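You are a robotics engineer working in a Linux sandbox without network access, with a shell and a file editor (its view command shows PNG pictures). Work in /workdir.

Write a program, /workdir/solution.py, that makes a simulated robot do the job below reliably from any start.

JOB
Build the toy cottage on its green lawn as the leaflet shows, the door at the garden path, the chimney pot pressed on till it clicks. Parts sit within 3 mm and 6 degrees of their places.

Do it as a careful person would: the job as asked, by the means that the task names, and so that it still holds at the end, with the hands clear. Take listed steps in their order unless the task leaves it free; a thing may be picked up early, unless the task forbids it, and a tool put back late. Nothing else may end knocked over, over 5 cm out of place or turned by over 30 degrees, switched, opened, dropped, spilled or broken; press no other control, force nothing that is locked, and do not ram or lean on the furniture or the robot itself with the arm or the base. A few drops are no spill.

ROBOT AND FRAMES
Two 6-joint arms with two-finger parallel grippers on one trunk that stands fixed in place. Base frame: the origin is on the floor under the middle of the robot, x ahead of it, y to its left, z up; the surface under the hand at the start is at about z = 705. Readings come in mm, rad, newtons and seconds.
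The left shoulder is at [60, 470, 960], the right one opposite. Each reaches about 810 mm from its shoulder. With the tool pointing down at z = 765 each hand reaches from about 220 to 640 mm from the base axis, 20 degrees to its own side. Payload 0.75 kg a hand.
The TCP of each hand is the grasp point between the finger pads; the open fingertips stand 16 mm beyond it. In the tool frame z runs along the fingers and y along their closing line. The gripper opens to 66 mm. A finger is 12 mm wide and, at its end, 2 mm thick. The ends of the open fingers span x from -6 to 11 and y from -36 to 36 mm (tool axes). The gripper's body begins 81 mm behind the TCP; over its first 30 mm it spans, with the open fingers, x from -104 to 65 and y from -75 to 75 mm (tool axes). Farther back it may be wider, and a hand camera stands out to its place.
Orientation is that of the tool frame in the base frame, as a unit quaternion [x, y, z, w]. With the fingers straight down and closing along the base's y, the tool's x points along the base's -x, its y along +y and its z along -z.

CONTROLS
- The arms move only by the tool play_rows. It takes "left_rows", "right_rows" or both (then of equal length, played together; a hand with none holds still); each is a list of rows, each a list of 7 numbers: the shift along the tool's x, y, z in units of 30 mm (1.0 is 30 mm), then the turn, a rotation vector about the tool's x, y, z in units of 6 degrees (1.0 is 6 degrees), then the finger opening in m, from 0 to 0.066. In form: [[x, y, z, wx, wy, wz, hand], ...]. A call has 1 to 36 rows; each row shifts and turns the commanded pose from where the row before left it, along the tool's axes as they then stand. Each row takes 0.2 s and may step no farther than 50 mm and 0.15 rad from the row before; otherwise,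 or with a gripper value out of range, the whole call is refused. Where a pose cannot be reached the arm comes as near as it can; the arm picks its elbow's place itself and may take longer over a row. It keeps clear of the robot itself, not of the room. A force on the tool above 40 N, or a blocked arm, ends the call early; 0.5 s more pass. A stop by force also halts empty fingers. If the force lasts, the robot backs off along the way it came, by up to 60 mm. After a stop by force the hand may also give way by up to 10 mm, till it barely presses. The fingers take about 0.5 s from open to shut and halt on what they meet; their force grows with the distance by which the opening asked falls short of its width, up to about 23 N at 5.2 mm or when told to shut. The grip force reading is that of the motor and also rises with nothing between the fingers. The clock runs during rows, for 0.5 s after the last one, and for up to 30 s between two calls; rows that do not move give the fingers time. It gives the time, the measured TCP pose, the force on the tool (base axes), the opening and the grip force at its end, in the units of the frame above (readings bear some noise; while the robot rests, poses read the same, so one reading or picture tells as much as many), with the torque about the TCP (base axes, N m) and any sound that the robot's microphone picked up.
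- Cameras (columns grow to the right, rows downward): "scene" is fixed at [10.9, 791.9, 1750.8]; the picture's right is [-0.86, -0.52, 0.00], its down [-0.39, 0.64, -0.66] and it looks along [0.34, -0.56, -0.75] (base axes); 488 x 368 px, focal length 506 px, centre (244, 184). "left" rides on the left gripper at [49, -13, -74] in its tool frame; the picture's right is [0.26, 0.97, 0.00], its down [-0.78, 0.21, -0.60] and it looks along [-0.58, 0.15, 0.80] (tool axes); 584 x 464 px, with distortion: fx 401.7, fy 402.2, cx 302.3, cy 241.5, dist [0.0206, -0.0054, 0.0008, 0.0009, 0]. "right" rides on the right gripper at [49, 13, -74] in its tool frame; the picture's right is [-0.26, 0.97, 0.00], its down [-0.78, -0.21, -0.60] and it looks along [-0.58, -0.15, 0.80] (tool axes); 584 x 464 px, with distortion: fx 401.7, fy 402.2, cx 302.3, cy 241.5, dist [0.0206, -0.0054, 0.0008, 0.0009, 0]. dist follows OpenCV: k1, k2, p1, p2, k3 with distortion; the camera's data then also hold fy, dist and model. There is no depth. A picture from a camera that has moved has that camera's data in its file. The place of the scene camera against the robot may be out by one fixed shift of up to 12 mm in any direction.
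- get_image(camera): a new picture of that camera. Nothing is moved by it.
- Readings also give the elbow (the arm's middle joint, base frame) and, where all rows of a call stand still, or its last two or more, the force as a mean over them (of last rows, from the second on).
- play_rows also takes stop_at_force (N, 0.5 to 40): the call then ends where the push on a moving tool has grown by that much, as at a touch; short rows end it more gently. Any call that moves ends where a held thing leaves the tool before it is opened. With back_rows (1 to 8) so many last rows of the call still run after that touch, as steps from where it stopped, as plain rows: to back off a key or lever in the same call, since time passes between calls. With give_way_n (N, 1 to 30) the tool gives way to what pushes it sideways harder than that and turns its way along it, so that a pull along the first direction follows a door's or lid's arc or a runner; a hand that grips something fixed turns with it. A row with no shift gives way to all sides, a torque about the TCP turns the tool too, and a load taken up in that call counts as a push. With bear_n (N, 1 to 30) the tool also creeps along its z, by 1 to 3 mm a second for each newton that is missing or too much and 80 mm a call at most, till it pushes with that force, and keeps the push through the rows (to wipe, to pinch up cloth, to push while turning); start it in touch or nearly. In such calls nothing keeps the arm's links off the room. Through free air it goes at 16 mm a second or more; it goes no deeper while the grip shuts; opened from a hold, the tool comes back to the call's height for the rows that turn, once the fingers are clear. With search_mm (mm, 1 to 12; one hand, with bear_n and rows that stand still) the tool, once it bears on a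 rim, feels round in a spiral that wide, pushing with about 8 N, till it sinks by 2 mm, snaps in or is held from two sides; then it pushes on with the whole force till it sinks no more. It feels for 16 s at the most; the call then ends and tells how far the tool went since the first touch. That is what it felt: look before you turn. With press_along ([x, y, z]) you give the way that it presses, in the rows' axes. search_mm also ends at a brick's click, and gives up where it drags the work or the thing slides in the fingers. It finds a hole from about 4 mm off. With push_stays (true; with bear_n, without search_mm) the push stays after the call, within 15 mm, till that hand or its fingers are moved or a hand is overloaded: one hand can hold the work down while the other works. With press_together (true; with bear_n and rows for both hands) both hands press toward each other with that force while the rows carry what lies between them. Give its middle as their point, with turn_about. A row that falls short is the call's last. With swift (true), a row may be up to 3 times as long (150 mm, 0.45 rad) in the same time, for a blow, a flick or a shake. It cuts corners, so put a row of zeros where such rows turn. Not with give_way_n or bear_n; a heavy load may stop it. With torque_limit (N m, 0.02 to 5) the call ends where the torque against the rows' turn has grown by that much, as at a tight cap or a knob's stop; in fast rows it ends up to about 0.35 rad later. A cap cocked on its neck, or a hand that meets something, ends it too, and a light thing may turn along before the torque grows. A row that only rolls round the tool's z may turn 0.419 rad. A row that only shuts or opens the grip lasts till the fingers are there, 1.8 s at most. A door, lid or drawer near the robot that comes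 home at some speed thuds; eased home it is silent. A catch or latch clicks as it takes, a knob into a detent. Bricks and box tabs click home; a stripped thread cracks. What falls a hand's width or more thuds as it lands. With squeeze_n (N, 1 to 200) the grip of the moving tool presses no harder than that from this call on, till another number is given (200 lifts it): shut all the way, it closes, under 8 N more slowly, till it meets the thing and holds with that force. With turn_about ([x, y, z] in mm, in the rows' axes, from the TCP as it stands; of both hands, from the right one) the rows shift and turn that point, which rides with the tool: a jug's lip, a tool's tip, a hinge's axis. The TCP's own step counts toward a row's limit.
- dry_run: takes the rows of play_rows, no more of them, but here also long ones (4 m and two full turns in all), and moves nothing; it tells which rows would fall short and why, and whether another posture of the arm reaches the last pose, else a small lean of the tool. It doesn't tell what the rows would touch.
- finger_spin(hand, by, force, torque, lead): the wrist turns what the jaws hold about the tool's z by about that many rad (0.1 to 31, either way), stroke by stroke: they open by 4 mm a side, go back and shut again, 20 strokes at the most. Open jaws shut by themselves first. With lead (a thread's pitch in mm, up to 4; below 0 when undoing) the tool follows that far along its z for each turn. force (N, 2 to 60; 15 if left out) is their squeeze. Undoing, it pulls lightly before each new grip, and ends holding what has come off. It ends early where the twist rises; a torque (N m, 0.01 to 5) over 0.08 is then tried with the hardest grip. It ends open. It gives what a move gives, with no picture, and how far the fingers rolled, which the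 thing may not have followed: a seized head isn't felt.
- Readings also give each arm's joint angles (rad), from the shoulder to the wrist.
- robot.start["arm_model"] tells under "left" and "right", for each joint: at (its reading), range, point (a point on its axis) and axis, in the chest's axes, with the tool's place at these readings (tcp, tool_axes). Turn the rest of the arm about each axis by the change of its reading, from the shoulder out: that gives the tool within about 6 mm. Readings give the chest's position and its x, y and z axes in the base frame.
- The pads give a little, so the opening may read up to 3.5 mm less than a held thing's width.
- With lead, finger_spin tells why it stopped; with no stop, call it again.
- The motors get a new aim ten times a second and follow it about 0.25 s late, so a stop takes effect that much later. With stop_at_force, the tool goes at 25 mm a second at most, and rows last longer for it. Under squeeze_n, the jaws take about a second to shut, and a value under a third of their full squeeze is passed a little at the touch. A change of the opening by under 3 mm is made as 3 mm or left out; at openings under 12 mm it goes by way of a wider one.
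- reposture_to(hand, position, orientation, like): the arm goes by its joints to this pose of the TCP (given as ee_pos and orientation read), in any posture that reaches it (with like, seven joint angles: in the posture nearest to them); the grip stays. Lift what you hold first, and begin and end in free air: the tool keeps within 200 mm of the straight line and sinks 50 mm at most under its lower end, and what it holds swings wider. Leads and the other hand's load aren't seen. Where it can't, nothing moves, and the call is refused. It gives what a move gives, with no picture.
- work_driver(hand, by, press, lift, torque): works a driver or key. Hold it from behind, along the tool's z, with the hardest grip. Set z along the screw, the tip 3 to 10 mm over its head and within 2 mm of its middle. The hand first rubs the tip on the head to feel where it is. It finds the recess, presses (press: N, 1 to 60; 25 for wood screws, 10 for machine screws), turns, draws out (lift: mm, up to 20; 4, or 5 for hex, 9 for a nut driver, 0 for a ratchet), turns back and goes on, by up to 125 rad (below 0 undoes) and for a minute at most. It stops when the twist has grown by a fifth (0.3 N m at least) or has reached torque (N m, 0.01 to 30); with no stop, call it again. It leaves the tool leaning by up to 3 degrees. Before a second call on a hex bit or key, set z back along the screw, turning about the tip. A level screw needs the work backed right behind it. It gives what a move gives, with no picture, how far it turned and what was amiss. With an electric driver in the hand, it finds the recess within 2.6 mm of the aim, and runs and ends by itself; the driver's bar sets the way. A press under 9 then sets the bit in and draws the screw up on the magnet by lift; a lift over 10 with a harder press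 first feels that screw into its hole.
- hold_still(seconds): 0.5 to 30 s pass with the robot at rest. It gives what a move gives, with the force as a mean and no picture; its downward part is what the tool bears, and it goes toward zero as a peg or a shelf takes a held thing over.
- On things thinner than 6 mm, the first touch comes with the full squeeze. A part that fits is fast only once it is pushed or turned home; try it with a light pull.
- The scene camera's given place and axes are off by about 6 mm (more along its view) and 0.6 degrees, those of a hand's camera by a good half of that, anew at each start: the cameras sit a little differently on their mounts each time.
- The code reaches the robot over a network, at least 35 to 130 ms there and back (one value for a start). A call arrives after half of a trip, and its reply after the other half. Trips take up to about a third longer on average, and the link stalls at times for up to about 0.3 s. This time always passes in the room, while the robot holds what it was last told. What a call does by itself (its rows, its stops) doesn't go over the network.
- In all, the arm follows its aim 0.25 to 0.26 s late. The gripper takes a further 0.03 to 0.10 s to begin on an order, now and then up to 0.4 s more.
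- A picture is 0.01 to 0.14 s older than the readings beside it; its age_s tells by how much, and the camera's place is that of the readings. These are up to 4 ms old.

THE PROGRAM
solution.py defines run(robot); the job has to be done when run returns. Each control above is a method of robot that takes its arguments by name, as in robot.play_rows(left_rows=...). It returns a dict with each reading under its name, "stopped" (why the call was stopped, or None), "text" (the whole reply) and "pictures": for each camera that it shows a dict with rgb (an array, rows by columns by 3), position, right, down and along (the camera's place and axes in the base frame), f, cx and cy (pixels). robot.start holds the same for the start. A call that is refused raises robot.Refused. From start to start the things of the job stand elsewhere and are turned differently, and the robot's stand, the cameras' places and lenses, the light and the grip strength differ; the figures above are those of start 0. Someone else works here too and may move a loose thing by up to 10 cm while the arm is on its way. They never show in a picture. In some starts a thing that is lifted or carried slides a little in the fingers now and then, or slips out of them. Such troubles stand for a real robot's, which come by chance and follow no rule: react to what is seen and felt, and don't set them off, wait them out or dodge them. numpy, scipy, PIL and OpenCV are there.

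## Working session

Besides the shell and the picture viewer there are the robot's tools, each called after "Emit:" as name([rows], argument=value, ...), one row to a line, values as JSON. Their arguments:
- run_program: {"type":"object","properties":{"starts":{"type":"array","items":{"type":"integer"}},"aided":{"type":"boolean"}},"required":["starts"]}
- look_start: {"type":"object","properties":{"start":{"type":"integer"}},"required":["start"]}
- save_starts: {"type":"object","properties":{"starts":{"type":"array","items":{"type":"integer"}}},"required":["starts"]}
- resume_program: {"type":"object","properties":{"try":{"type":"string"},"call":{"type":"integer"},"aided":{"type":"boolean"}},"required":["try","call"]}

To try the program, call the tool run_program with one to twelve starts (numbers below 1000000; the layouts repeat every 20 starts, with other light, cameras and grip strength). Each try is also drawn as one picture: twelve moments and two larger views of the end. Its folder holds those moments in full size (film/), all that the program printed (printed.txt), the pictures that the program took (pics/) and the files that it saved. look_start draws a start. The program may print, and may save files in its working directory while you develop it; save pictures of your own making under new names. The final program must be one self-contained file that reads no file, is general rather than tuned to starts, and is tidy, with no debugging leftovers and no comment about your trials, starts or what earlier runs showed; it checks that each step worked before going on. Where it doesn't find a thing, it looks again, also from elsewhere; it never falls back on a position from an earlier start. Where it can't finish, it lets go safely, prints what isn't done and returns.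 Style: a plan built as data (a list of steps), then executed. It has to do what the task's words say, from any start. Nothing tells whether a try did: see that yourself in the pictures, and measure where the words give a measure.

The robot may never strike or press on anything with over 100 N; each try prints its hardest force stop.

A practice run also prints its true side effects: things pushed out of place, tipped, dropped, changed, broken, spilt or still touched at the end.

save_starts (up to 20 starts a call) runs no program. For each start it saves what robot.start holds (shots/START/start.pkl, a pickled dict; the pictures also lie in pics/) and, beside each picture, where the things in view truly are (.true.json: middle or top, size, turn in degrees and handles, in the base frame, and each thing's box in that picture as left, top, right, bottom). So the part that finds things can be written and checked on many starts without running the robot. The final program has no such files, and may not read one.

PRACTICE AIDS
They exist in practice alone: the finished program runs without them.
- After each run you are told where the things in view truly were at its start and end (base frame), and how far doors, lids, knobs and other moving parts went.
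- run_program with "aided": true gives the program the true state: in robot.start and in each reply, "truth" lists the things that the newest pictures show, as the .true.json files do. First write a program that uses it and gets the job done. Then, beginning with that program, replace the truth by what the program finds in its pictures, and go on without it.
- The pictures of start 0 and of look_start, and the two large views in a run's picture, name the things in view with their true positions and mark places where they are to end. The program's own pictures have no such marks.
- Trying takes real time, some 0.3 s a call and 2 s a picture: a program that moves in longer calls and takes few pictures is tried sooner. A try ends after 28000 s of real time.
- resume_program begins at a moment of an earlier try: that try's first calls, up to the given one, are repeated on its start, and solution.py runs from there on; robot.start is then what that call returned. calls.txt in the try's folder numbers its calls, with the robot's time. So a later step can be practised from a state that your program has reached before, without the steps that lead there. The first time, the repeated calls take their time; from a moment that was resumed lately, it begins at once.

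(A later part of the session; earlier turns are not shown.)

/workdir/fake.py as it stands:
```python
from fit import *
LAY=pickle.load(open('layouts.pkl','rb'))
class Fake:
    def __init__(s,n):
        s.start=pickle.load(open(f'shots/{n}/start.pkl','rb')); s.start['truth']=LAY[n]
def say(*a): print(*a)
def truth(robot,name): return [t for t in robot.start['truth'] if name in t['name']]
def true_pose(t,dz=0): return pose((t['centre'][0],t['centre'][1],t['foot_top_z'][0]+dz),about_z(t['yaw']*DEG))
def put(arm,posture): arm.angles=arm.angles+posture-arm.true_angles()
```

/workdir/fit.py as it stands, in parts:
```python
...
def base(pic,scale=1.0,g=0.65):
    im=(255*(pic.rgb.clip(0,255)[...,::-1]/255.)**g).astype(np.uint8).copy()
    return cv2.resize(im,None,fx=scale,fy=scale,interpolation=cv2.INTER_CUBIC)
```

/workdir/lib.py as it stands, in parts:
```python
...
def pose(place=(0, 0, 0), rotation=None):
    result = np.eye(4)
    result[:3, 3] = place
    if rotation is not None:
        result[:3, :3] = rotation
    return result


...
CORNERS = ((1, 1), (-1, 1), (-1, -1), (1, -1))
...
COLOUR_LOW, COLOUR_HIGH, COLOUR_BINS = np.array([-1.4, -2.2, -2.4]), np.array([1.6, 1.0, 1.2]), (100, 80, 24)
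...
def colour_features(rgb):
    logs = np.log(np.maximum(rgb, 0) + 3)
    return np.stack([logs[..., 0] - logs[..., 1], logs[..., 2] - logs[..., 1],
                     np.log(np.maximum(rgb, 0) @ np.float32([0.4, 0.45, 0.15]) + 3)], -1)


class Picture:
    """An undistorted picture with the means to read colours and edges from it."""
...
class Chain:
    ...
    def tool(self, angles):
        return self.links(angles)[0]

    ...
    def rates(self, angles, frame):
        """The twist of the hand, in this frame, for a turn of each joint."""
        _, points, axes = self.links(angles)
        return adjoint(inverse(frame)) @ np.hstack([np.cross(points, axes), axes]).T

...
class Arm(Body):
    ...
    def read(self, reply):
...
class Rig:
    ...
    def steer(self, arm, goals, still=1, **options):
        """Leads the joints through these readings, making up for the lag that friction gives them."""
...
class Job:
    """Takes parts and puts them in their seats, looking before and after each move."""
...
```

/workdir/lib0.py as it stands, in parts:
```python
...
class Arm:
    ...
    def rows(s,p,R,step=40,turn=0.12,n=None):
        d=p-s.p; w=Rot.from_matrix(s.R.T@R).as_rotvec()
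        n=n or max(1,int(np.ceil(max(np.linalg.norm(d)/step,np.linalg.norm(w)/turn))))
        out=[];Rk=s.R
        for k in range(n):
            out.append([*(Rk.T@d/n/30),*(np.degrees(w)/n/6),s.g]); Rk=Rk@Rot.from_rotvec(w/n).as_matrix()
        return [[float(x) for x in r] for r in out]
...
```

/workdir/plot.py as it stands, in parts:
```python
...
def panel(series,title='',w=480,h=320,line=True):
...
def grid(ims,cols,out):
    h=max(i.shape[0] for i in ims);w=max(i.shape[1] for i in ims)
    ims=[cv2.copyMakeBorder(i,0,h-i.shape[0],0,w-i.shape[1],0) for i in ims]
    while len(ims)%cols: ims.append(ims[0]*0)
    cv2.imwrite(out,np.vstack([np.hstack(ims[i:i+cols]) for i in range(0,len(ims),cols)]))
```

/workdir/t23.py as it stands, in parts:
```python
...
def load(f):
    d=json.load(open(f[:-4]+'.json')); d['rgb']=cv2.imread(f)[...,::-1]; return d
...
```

View /workdir/v/m1.png

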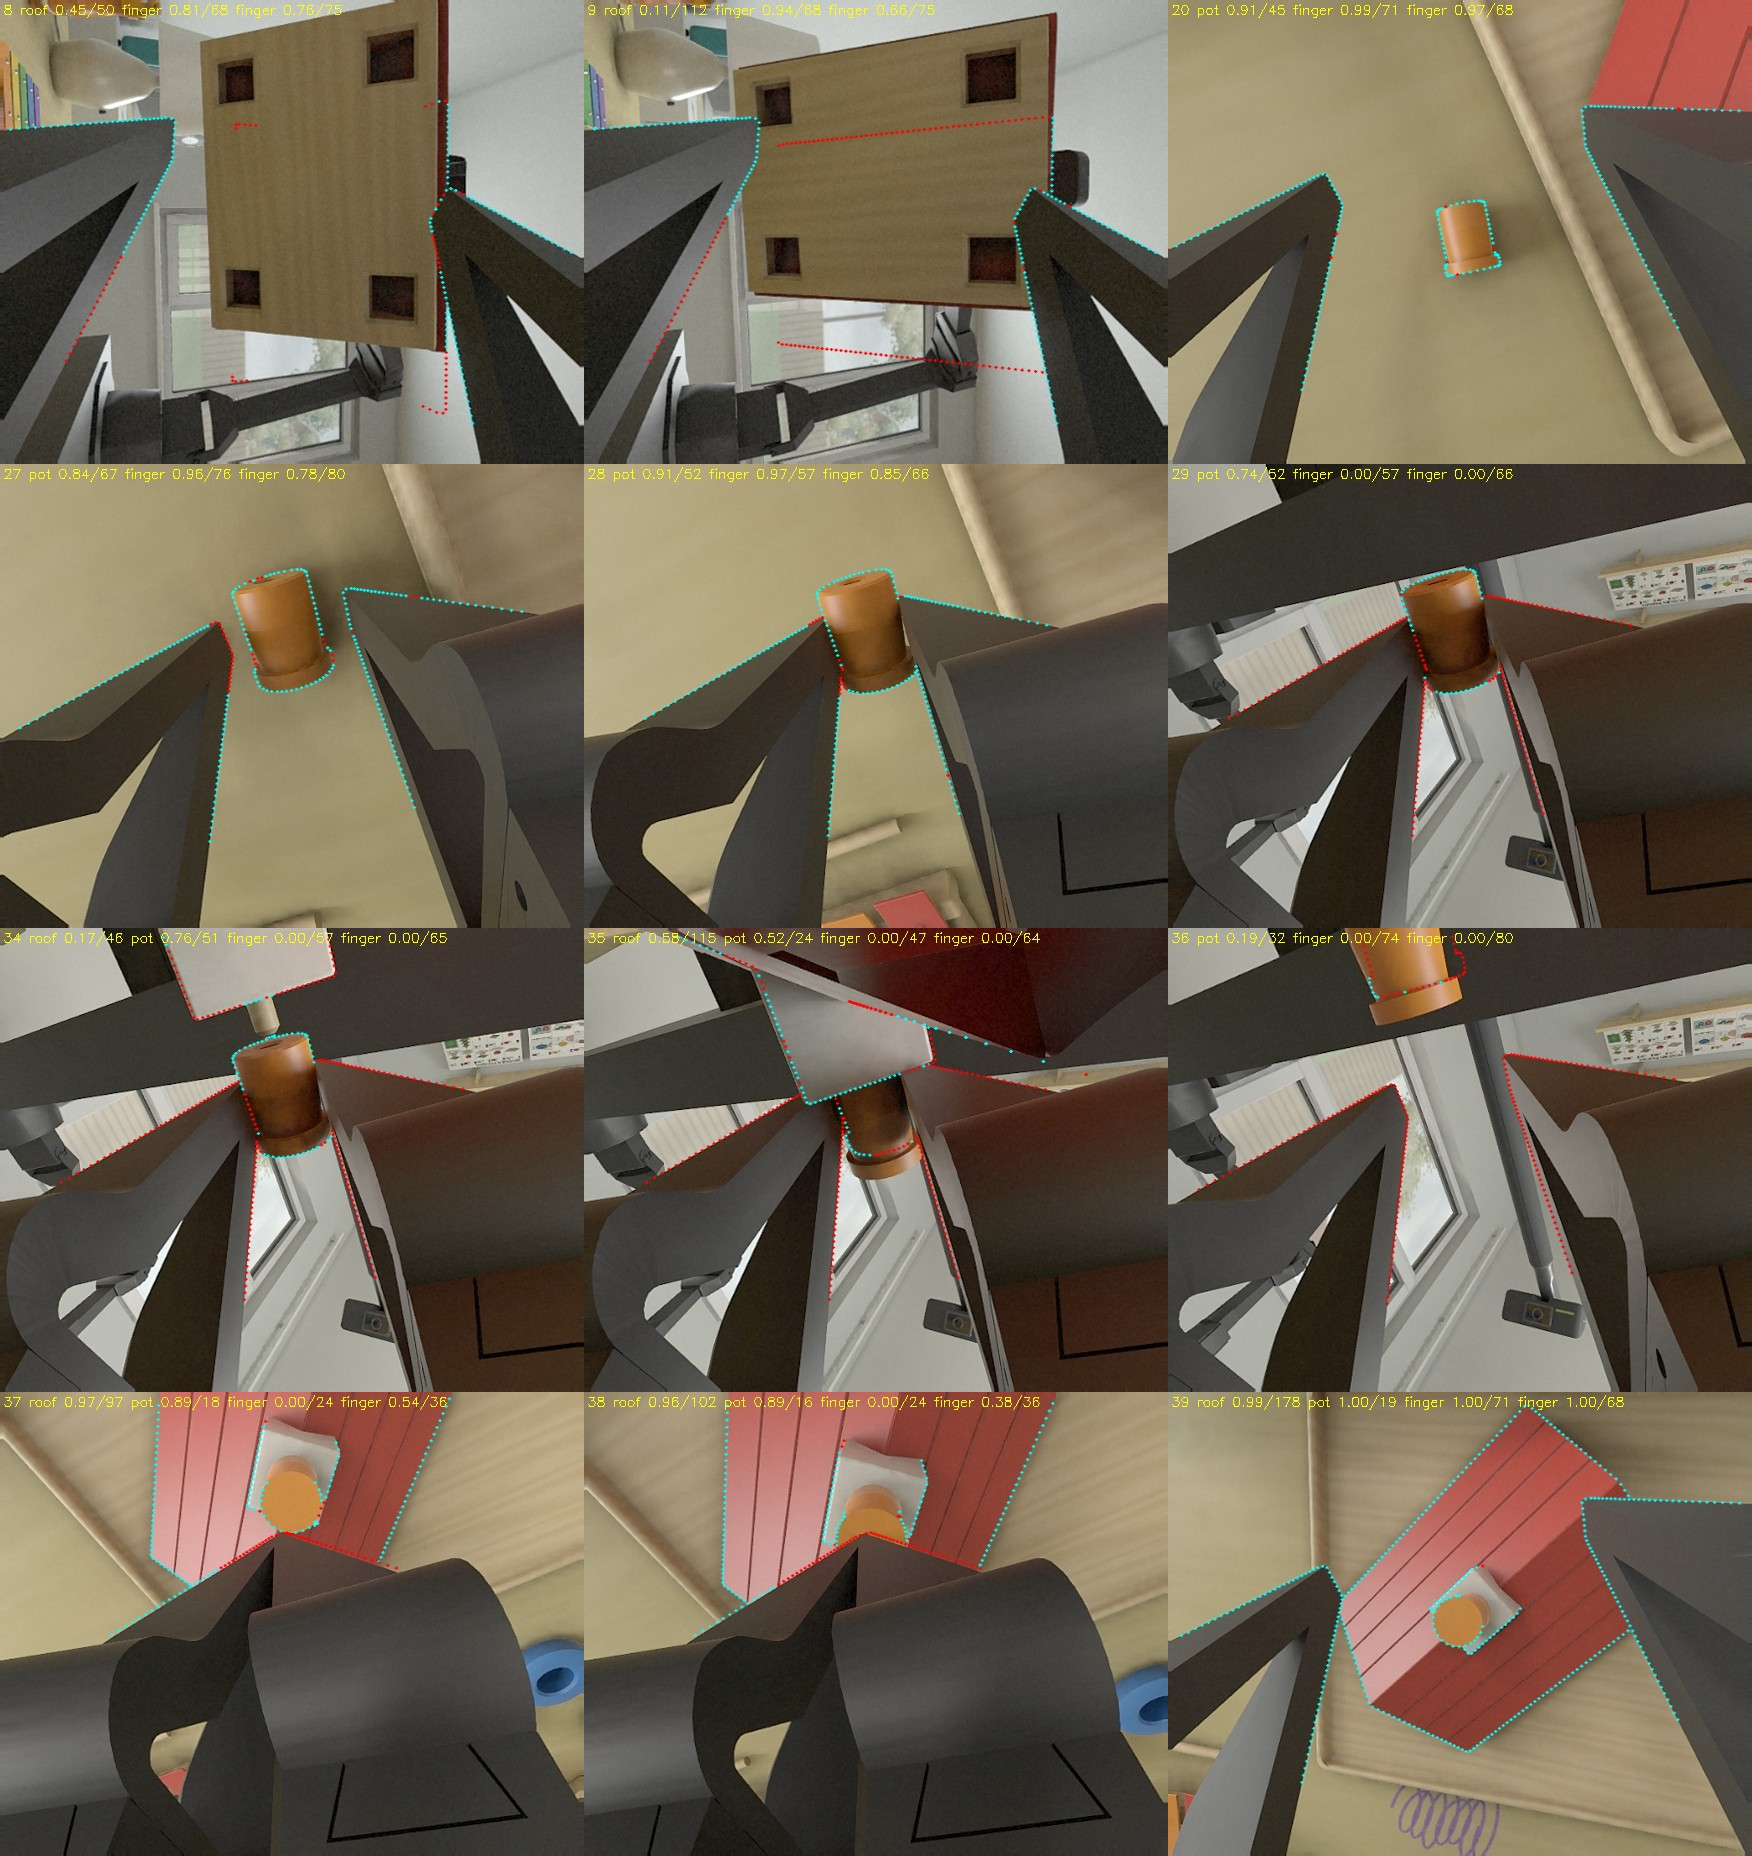

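```bash
cd /workdir && cat > t24.py <<'E'
import sys; sys.argv=['x']
exec(open('/workdir/t23.py').read().split("if __name__")[0])
for pat in ('runs/013*/pics/*right.png','runs/010*/pics/*left.png'):
  for f in sorted(glob.glob(pat)):
    d=load(f); p=Picture(d); F=colour_features(p.smooth[::4,::4]).reshape(-1,3); u,v,l=F.T
    wood=(u>-0.05)&(u<0.32)&(v>-0.7)&(v<-0.3)
    print(f[-13:],'level %.2f'%(p.origin[2]-COLOUR_LOW[2]),'woodshare %.2f'%wood.mean(),'mean %.0f'%d['rgb'].mean(),'p50/85/98',np.percentile(l,[50,85,98]).round(2),'meanrgb',d['rgb'].mean((0,1)).round(0),'uv wood',np.median(F[wood],0)[:2].round(2))
print([k for k in d if k!='rgb'])
E
python3 t24.py
```

```text
000_right.png level 4.67 woodshare 0.44 mean 72 p50/85/98 [4.45 4.76 5.02] meanrgb [85. 77. 53.] uv wood [ 0.13 -0.45]
002_right.png level 4.81 woodshare 0.52 mean 80 p50/85/98 [4.51 4.88 5.06] meanrgb [99. 81. 59.] uv wood [ 0.12 -0.38]
006_right.png level 4.79 woodshare 0.38 mean 73 p50/85/98 [4.43 4.87 5.15] meanrgb [95. 71. 53.] uv wood [ 0.15 -0.38]
009_right.png level 4.70 woodshare 0.35 mean 66 p50/85/98 [4.29 4.79 5.05] meanrgb [87. 64. 48.] uv wood [ 0.15 -0.38]
013_right.png level 4.77 woodshare 0.29 mean 70 p50/85/98 [4.25 4.86 5.1 ] meanrgb [94. 66. 50.] uv wood [ 0.15 -0.38]
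016_right.png level 4.79 woodshare 0.25 mean 66 p50/85/98 [4.16 4.83 5.12] meanrgb [89. 61. 47.] uv wood [ 0.15 -0.38]
034_right.png level 4.68 woodshare 0.29 mean 60 p50/85/98 [4.08 4.74 5.02] meanrgb [81. 56. 43.] uv wood [ 0.15 -0.38]
039_right.png level 4.84 woodshare 0.37 mean 77 p50/85/98 [4.45 4.92 5.2 ] meanrgb [100.  75.  56.] uv wood [ 0.15 -0.38]
043_right.png level 4.91 woodshare 0.60 mean 88 p50/85/98 [4.7  4.97 5.09] meanrgb [109.  93.  63.] uv wood [ 0.11 -0.4 ]
045_right.png level 4.74 woodshare 0.73 mean 82 p50/85/98 [4.65 4.8  4.91] meanrgb [103.  85.  57.] uv wood [ 0.12 -0.43]
049_right.png level 4.84 woodshare 0.68 mean 76 p50/85/98 [4.54 4.91 4.97] meanrgb [93. 81. 54.] uv wood [ 0.12 -0.41]
051_right.png level 4.82 woodshare 0.71 mean 76 p50/85/98 [4.58 4.91 4.97] meanrgb [93. 81. 54.] uv wood [ 0.12 -0.41]
057_right.png level 4.73 woodshare 0.72 mean 70 p50/85/98 [4.48 4.82 4.92] meanrgb [86. 74. 49.] uv wood [ 0.12 -0.42]
061_right.png level 4.86 woodshare 0.59 mean 69 p50/85/98 [4.35 4.91 4.97] meanrgb [85. 73. 50.] uv wood [ 0.12 -0.4 ]
067_right.png level 3.19 woodshare 0.14 mean 49 p50/85/98 [3.33 4.8  5.04] meanrgb [55. 50. 43.] uv wood [ 0.24 -0.39]
069_right.png level 3.22 woodshare 0.13 mean 53 p50/85/98 [3.38 4.88 5.09] meanrgb [59. 53. 46.] uv wood [ 0.23 -0.39]
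072_right.png level 3.24 woodshare 0.13 mean 54 p50/85/98 [3.41 4.9  5.11] meanrgb [60. 54. 47.] uv wood [ 0.23 -0.4 ]
073_right.png level 3.20 woodshare 0.13 mean 51 p50/85/98 [3.35 4.86 5.07] meanrgb [57. 52. 45.] uv wood [ 0.23 -0.39]
076_right.png level 3.19 woodshare 0.12 mean 55 p50/85/98 [3.43 4.93 5.12] meanrgb [62. 56. 48.] uv wood [ 0.25 -0.41]
078_right.png level 3.23 woodshare 0.12 mean 58 p50/85/98 [3.48 4.97 5.16] meanrgb [64. 59. 51.] uv wood [ 0.24 -0.41]
097_right.png level 2.94 woodshare 0.09 mean 48 p50/85/98 [3.36 4.83 5.06] meanrgb [55. 47. 41.] uv wood [ 0.23 -0.4 ]
101_right.png level 3.24 woodshare 0.13 mean 63 p50/85/98 [3.7  4.9  5.09] meanrgb [68. 64. 55.] uv wood [ 0.23 -0.41]
106_right.png level 4.91 woodshare 0.29 mean 66 p50/85/98 [4.04 4.92 5.08] meanrgb [83. 64. 50.] uv wood [ 0.16 -0.37]
108_right.png level 4.78 woodshare 0.27 mean 57 p50/85/98 [3.92 4.79 4.98] meanrgb [73. 55. 43.] uv wood [ 0.16 -0.37]
121_right.png level 4.75 woodshare 0.52 mean 79 p50/85/98 [4.53 4.8  4.97] meanrgb [103.  77.  57.] uv wood [ 0.16 -0.37]
/000_left.png level 4.46 woodshare 0.44 mean 60 p50/85/98 [4.26 4.6  4.89] meanrgb [68. 64. 48.] uv wood [ 0.11 -0.44]
/003_left.png level 4.57 woodshare 0.45 mean 63 p50/85/98 [4.34 4.67 4.95] meanrgb [72. 71. 46.] uv wood [ 0.1  -0.43]
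/006_left.png level 4.41 woodshare 0.58 mean 54 p50/85/98 [4.19 4.47 4.77] meanrgb [64. 59. 38.] uv wood [ 0.14 -0.44]
/009_left.png level 4.30 woodshare 0.41 mean 47 p50/85/98 [3.95 4.42 4.8 ] meanrgb [55. 50. 35.] uv wood [ 0.17 -0.41]
/012_left.png level 4.34 woodshare 0.44 mean 47 p50/85/98 [3.98 4.44 4.83] meanrgb [56. 50. 34.] uv wood [ 0.16 -0.41]
/014_left.png level 4.44 woodshare 0.47 mean 48 p50/85/98 [3.92 4.51 4.78] meanrgb [58. 51. 35.] uv wood [ 0.16 -0.4 ]
/016_left.png level 4.34 woodshare 0.41 mean 41 p50/85/98 [3.62 4.4  4.6 ] meanrgb [49. 44. 30.] uv wood [ 0.17 -0.4 ]
/019_left.png level 4.30 woodshare 0.40 mean 40 p50/85/98 [3.61 4.37 4.63] meanrgb [48. 43. 29.] uv wood [ 0.17 -0.4 ]
/021_left.png level 4.33 woodshare 0.37 mean 42 p50/85/98 [3.67 4.4  4.82] meanrgb [50. 46. 32.] uv wood [ 0.17 -0.41]
/024_left.png level 4.41 woodshare 0.30 mean 49 p50/85/98 [3.82 4.5  4.85] meanrgb [56. 53. 39.] uv wood [ 0.16 -0.4 ]
/042_left.png level 4.44 woodshare 0.28 mean 49 p50/85/98 [3.83 4.49 4.85] meanrgb [55. 54. 37.] uv wood [ 0.14 -0.42]
/050_left.png level 4.41 woodshare 0.29 mean 48 p50/85/98 [3.85 4.46 4.85] meanrgb [54. 54. 36.] uv wood [ 0.13 -0.42]
/063_left.png level 4.35 woodshare 0.30 mean 44 p50/85/98 [3.78 4.37 4.76] meanrgb [49. 51. 32.] uv wood [ 0.12 -0.43]
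/068_left.png level 4.50 woodshare 0.32 mean 57 p50/85/98 [4.1  4.63 4.97] meanrgb [64. 63. 44.] uv wood [ 0.12 -0.44]
/074_left.png level 4.31 woodshare 0.34 mean 48 p50/85/98 [3.84 4.48 4.92] meanrgb [54. 50. 39.] uv wood [ 0.16 -0.38]
/076_left.png level 4.13 woodshare 0.37 mean 38 p50/85/98 [3.54 4.27 4.74] meanrgb [44. 40. 30.] uv wood [ 0.16 -0.39]
/080_left.png level 4.12 woodshare 0.40 mean 37 p50/85/98 [3.49 4.25 4.76] meanrgb [44. 39. 29.] uv wood [ 0.16 -0.38]
/082_left.png level 4.22 woodshare 0.31 mean 37 p50/85/98 [3.42 4.26 4.76] meanrgb [42. 38. 30.] uv wood [ 0.16 -0.37]
/085_left.png level 4.17 woodshare 0.32 mean 34 p50/85/98 [3.35 4.21 4.6 ] meanrgb [38. 35. 28.] uv wood [ 0.16 -0.38]
/087_left.png level 4.20 woodshare 0.31 mean 35 p50/85/98 [3.44 4.26 4.57] meanrgb [40. 37. 29.] uv wood [ 0.16 -0.38]
/089_left.png level 4.40 woodshare 0.32 mean 43 p50/85/98 [3.52 4.48 4.83] meanrgb [50. 46. 34.] uv wood [ 0.14 -0.39]
['position', 'right', 'down', 'along', 'f', 'cx', 'cy', 'fy', 'dist', 'model', 'age_s']
```

```bash
cd /workdir && ls runs/013*/pics/*left.png; cat > t25.py <<'E'
import sys; sys.argv=['x']
exec(open('/workdir/t23.py').read().split("if __name__")[0])
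def rect(f,src,dst,s=5,g=.55):
    p=Picture(load(f)); im=base(p,1,g); H=cv2.getPerspectiveTransform(np.float32(src),np.float32([(500+x*s,400+y*s) for x,y in dst]))
    o=cv2.warpPerspective(im,H,(1000,800),flags=cv2.INTER_CUBIC)
    for x,y in CORNERS:
        for h,c in ((10,(0,255,255)),(13,(255,255,0))): cv2.rectangle(o,(500+(55*x-h)*s,400+(40*y-h)*s),(500+(55*x+h)*s,400+(40*y+h)*s),c,1)
    cv2.rectangle(o,(500-76*s,400-60*s),(500+76*s,400+60*s),(0,0,255),1)
    return o
f=sorted(glob.glob('runs/013*/pics/*left.png'))[1]
a=rect(f,[(236.5,80.5),(391,57.5),(393,297),(243,288.5)],[(-55,40),(-55,-40),(55,-40),(55,40)])
b=rect('runs/002_start1/pics/037_left.png',[(209,169),(355,181),(343.5,291.5),(204,287)],[(-42,-34),(42,-34),(42,34),(-42,34)])
grid([a,b],2,'v/m1.png')
E
python3 t25.py
```

```text
runs/013_start1/pics/000_left.png
runs/013_start1/pics/027_left.png
runs/013_start1/pics/030_left.png
runs/013_start1/pics/124_left.png
runs/013_start1/pics/128_left.png
runs/013_start1/pics/130_left.png
```

View /workdir/v/m1.png

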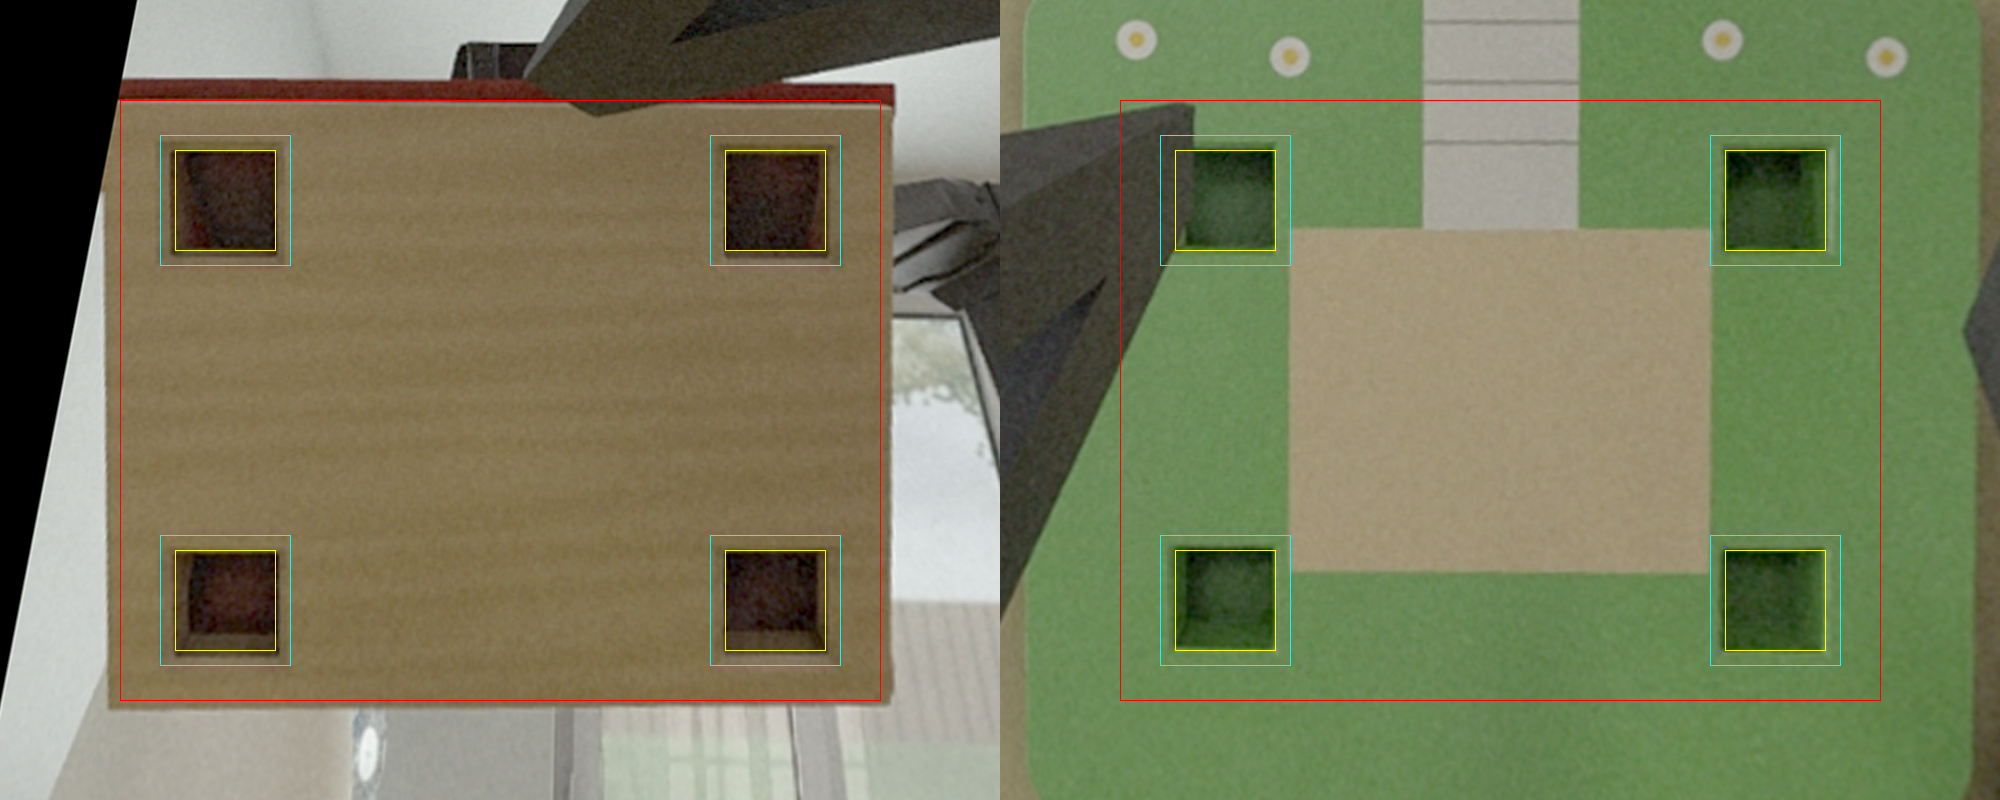

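```bash
cd /workdir && cat > t26.py <<'E'
import sys; sys.argv=['x']
exec(open('/workdir/t23.py').read().split("if __name__")[0])
def tone(p):
    px=np.indices(p.smooth[::6,::6].shape[:2])[::-1].reshape(2,-1).T*6
    rays=p.rays(px)@p.given[:3,:3].T; eye=p.given[:3,3]
    pts=eye+rays*(705-eye[2])/np.minimum(rays[:,2:],-1e-3)
    F=colour_features(p.smooth[::6,::6]).reshape(-1,3); u,v,l=F.T
    m=(np.abs(pts[:,0]-480)<220)&(np.abs(pts[:,1])<560)&(u>-0.1)&(u<0.36)&(v>-0.85)&(v<-0.2)
    m&=l>np.percentile(l[m],90)-0.7
    return np.r_[np.median(F[m],0),m.mean()]
for n in (0,3,7,11,13,18):
    for s in ('left','right'):
        print(n,s,*[tone(Picture(load(f))) for f in sorted(glob.glob(f'runs/012_start{n}/pics/*{s}.png'))])
T=np.array([tone(Picture(load(f))) for n in range(20) for f in glob.glob(f'shots/{n}/pics/000_[lr]*.png')])
print(T.min(0),np.median(T,0),T.max(0),T.std(0))
T=np.array([tone(Picture(load(f))) for f in sorted(glob.glob('runs/010*/pics/*left.png'))]); print(T.min(0),np.median(T,0),T.max(0))
E
python3 t26.py
```

```text
0 left [ 0.09 -0.4   4.26  0.37] [ 0.05 -0.38  4.4   0.48] [ 0.06 -0.36  4.39  0.46]
0 right [ 0.11 -0.37  4.64  0.33] [ 0.09 -0.39  4.64  0.38] [ 0.09 -0.38  4.77  0.38]
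3 left [ 0.23 -0.46  4.36  0.29] [ 0.17 -0.45  4.7   0.43] [ 0.19 -0.44  4.61  0.38]
3 right [ 0.08 -0.41  4.64  0.4 ] [ 0.1  -0.37  4.73  0.37] [ 0.08 -0.4   4.76  0.35]
7 left [ 0.14 -0.44  4.56  0.38] [ 0.12 -0.43  4.62  0.43] [ 0.13 -0.42  4.51  0.43]
7 right [ 0.11 -0.42  4.7   0.44] [ 0.11 -0.39  4.69  0.43] [ 0.1  -0.4   4.83  0.44]
11 left [ 0.14 -0.46  4.6   0.36] [ 0.14 -0.44  4.62  0.39] [ 0.15 -0.46  4.4   0.45]
11 right [ 0.12 -0.45  4.52  0.47] [ 0.12 -0.43  4.62  0.38] [ 0.15 -0.41  4.63  0.37]
13 left [ 0.16 -0.47  4.46  0.37] [ 0.16 -0.42  4.51  0.39] [ 0.15 -0.45  4.49  0.47]
13 right [ 0.15 -0.39  4.62  0.26] [ 0.13 -0.4   4.58  0.35] [ 0.13 -0.41  4.61  0.35]
18 left [ 0.17 -0.45  4.26  0.38] [ 0.13 -0.45  4.42  0.39] [ 0.17 -0.42  4.31  0.37]
18 right [ 0.1  -0.43  4.58  0.32] [ 0.13 -0.37  4.63  0.35] [ 0.11 -0.4   4.66  0.37]
[ 0.05 -0.47  4.23  0.22] [ 0.12 -0.43  4.53  0.35] [ 0.23 -0.34  4.71  0.52] [0.04 0.03 0.13 0.06]
[ 0.11 -0.44  4.12  0.16] [ 0.16 -0.41  4.34  0.26] [ 0.17 -0.35  4.6   0.4 ]
```

```bash
cd /workdir && cat > t27.py <<'E'
from fake import *
job=Job(Fake(1)); rows={j:[] for j in range(6)}
for f in glob.glob('runs/01[03]*/steer.pkl')+glob.glob('runs/00[89]*/steer.pkl'):
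    S=pickle.load(open(f,'rb'))
    for rec in S:
        name,a0,aim0,goal,aim,ang,load,n,F=rec[:9]
        if '013' in f and name=='left' and False: continue
        ch=(job.rig.left if name=='left' else job.rig.right).chain; T=ch.tool(ang)
        J=ch.rates(ang,pose(T[:3,3])); tau=-J[:3].T@F/1000
        for j in range(6): rows[j].append((tau[j],load[j],(aim-ang)[j]*1e3,name=='left'))
ps=[]
for j in range(5):
    R=np.array(rows[j],float); A=np.c_[R[:,0],R[:,1],np.ones(len(R))]; c=np.linalg.lstsq(A,R[:,2],rcond=None)[0]
    print(j,len(R),'mrad/Nm %.2f load %.1f const %.1f'%tuple(c),'res',np.std(R[:,2]-A@c).round(2))
    ps.append(panel([(R[R[:,3]==k,0],R[R[:,3]==k,2]-c[1]*R[R[:,3]==k,1]) for k in (0,1)],str(j),line=False))
grid(ps,3,'v/m1.png')
E
python3 t27.py
```

```text
0 86 mrad/Nm 3.47 load 0.0 const -0.4 res 3.26
1 86 mrad/Nm 5.46 load -2.9 const -14.1 res 10.53
2 86 mrad/Nm 2.08 load 0.0 const -3.5 res 3.86
3 86 mrad/Nm 3.68 load -2.4 const -0.4 res 3.81
4 86 mrad/Nm 1.44 load 0.3 const -2.3 res 6.04
```

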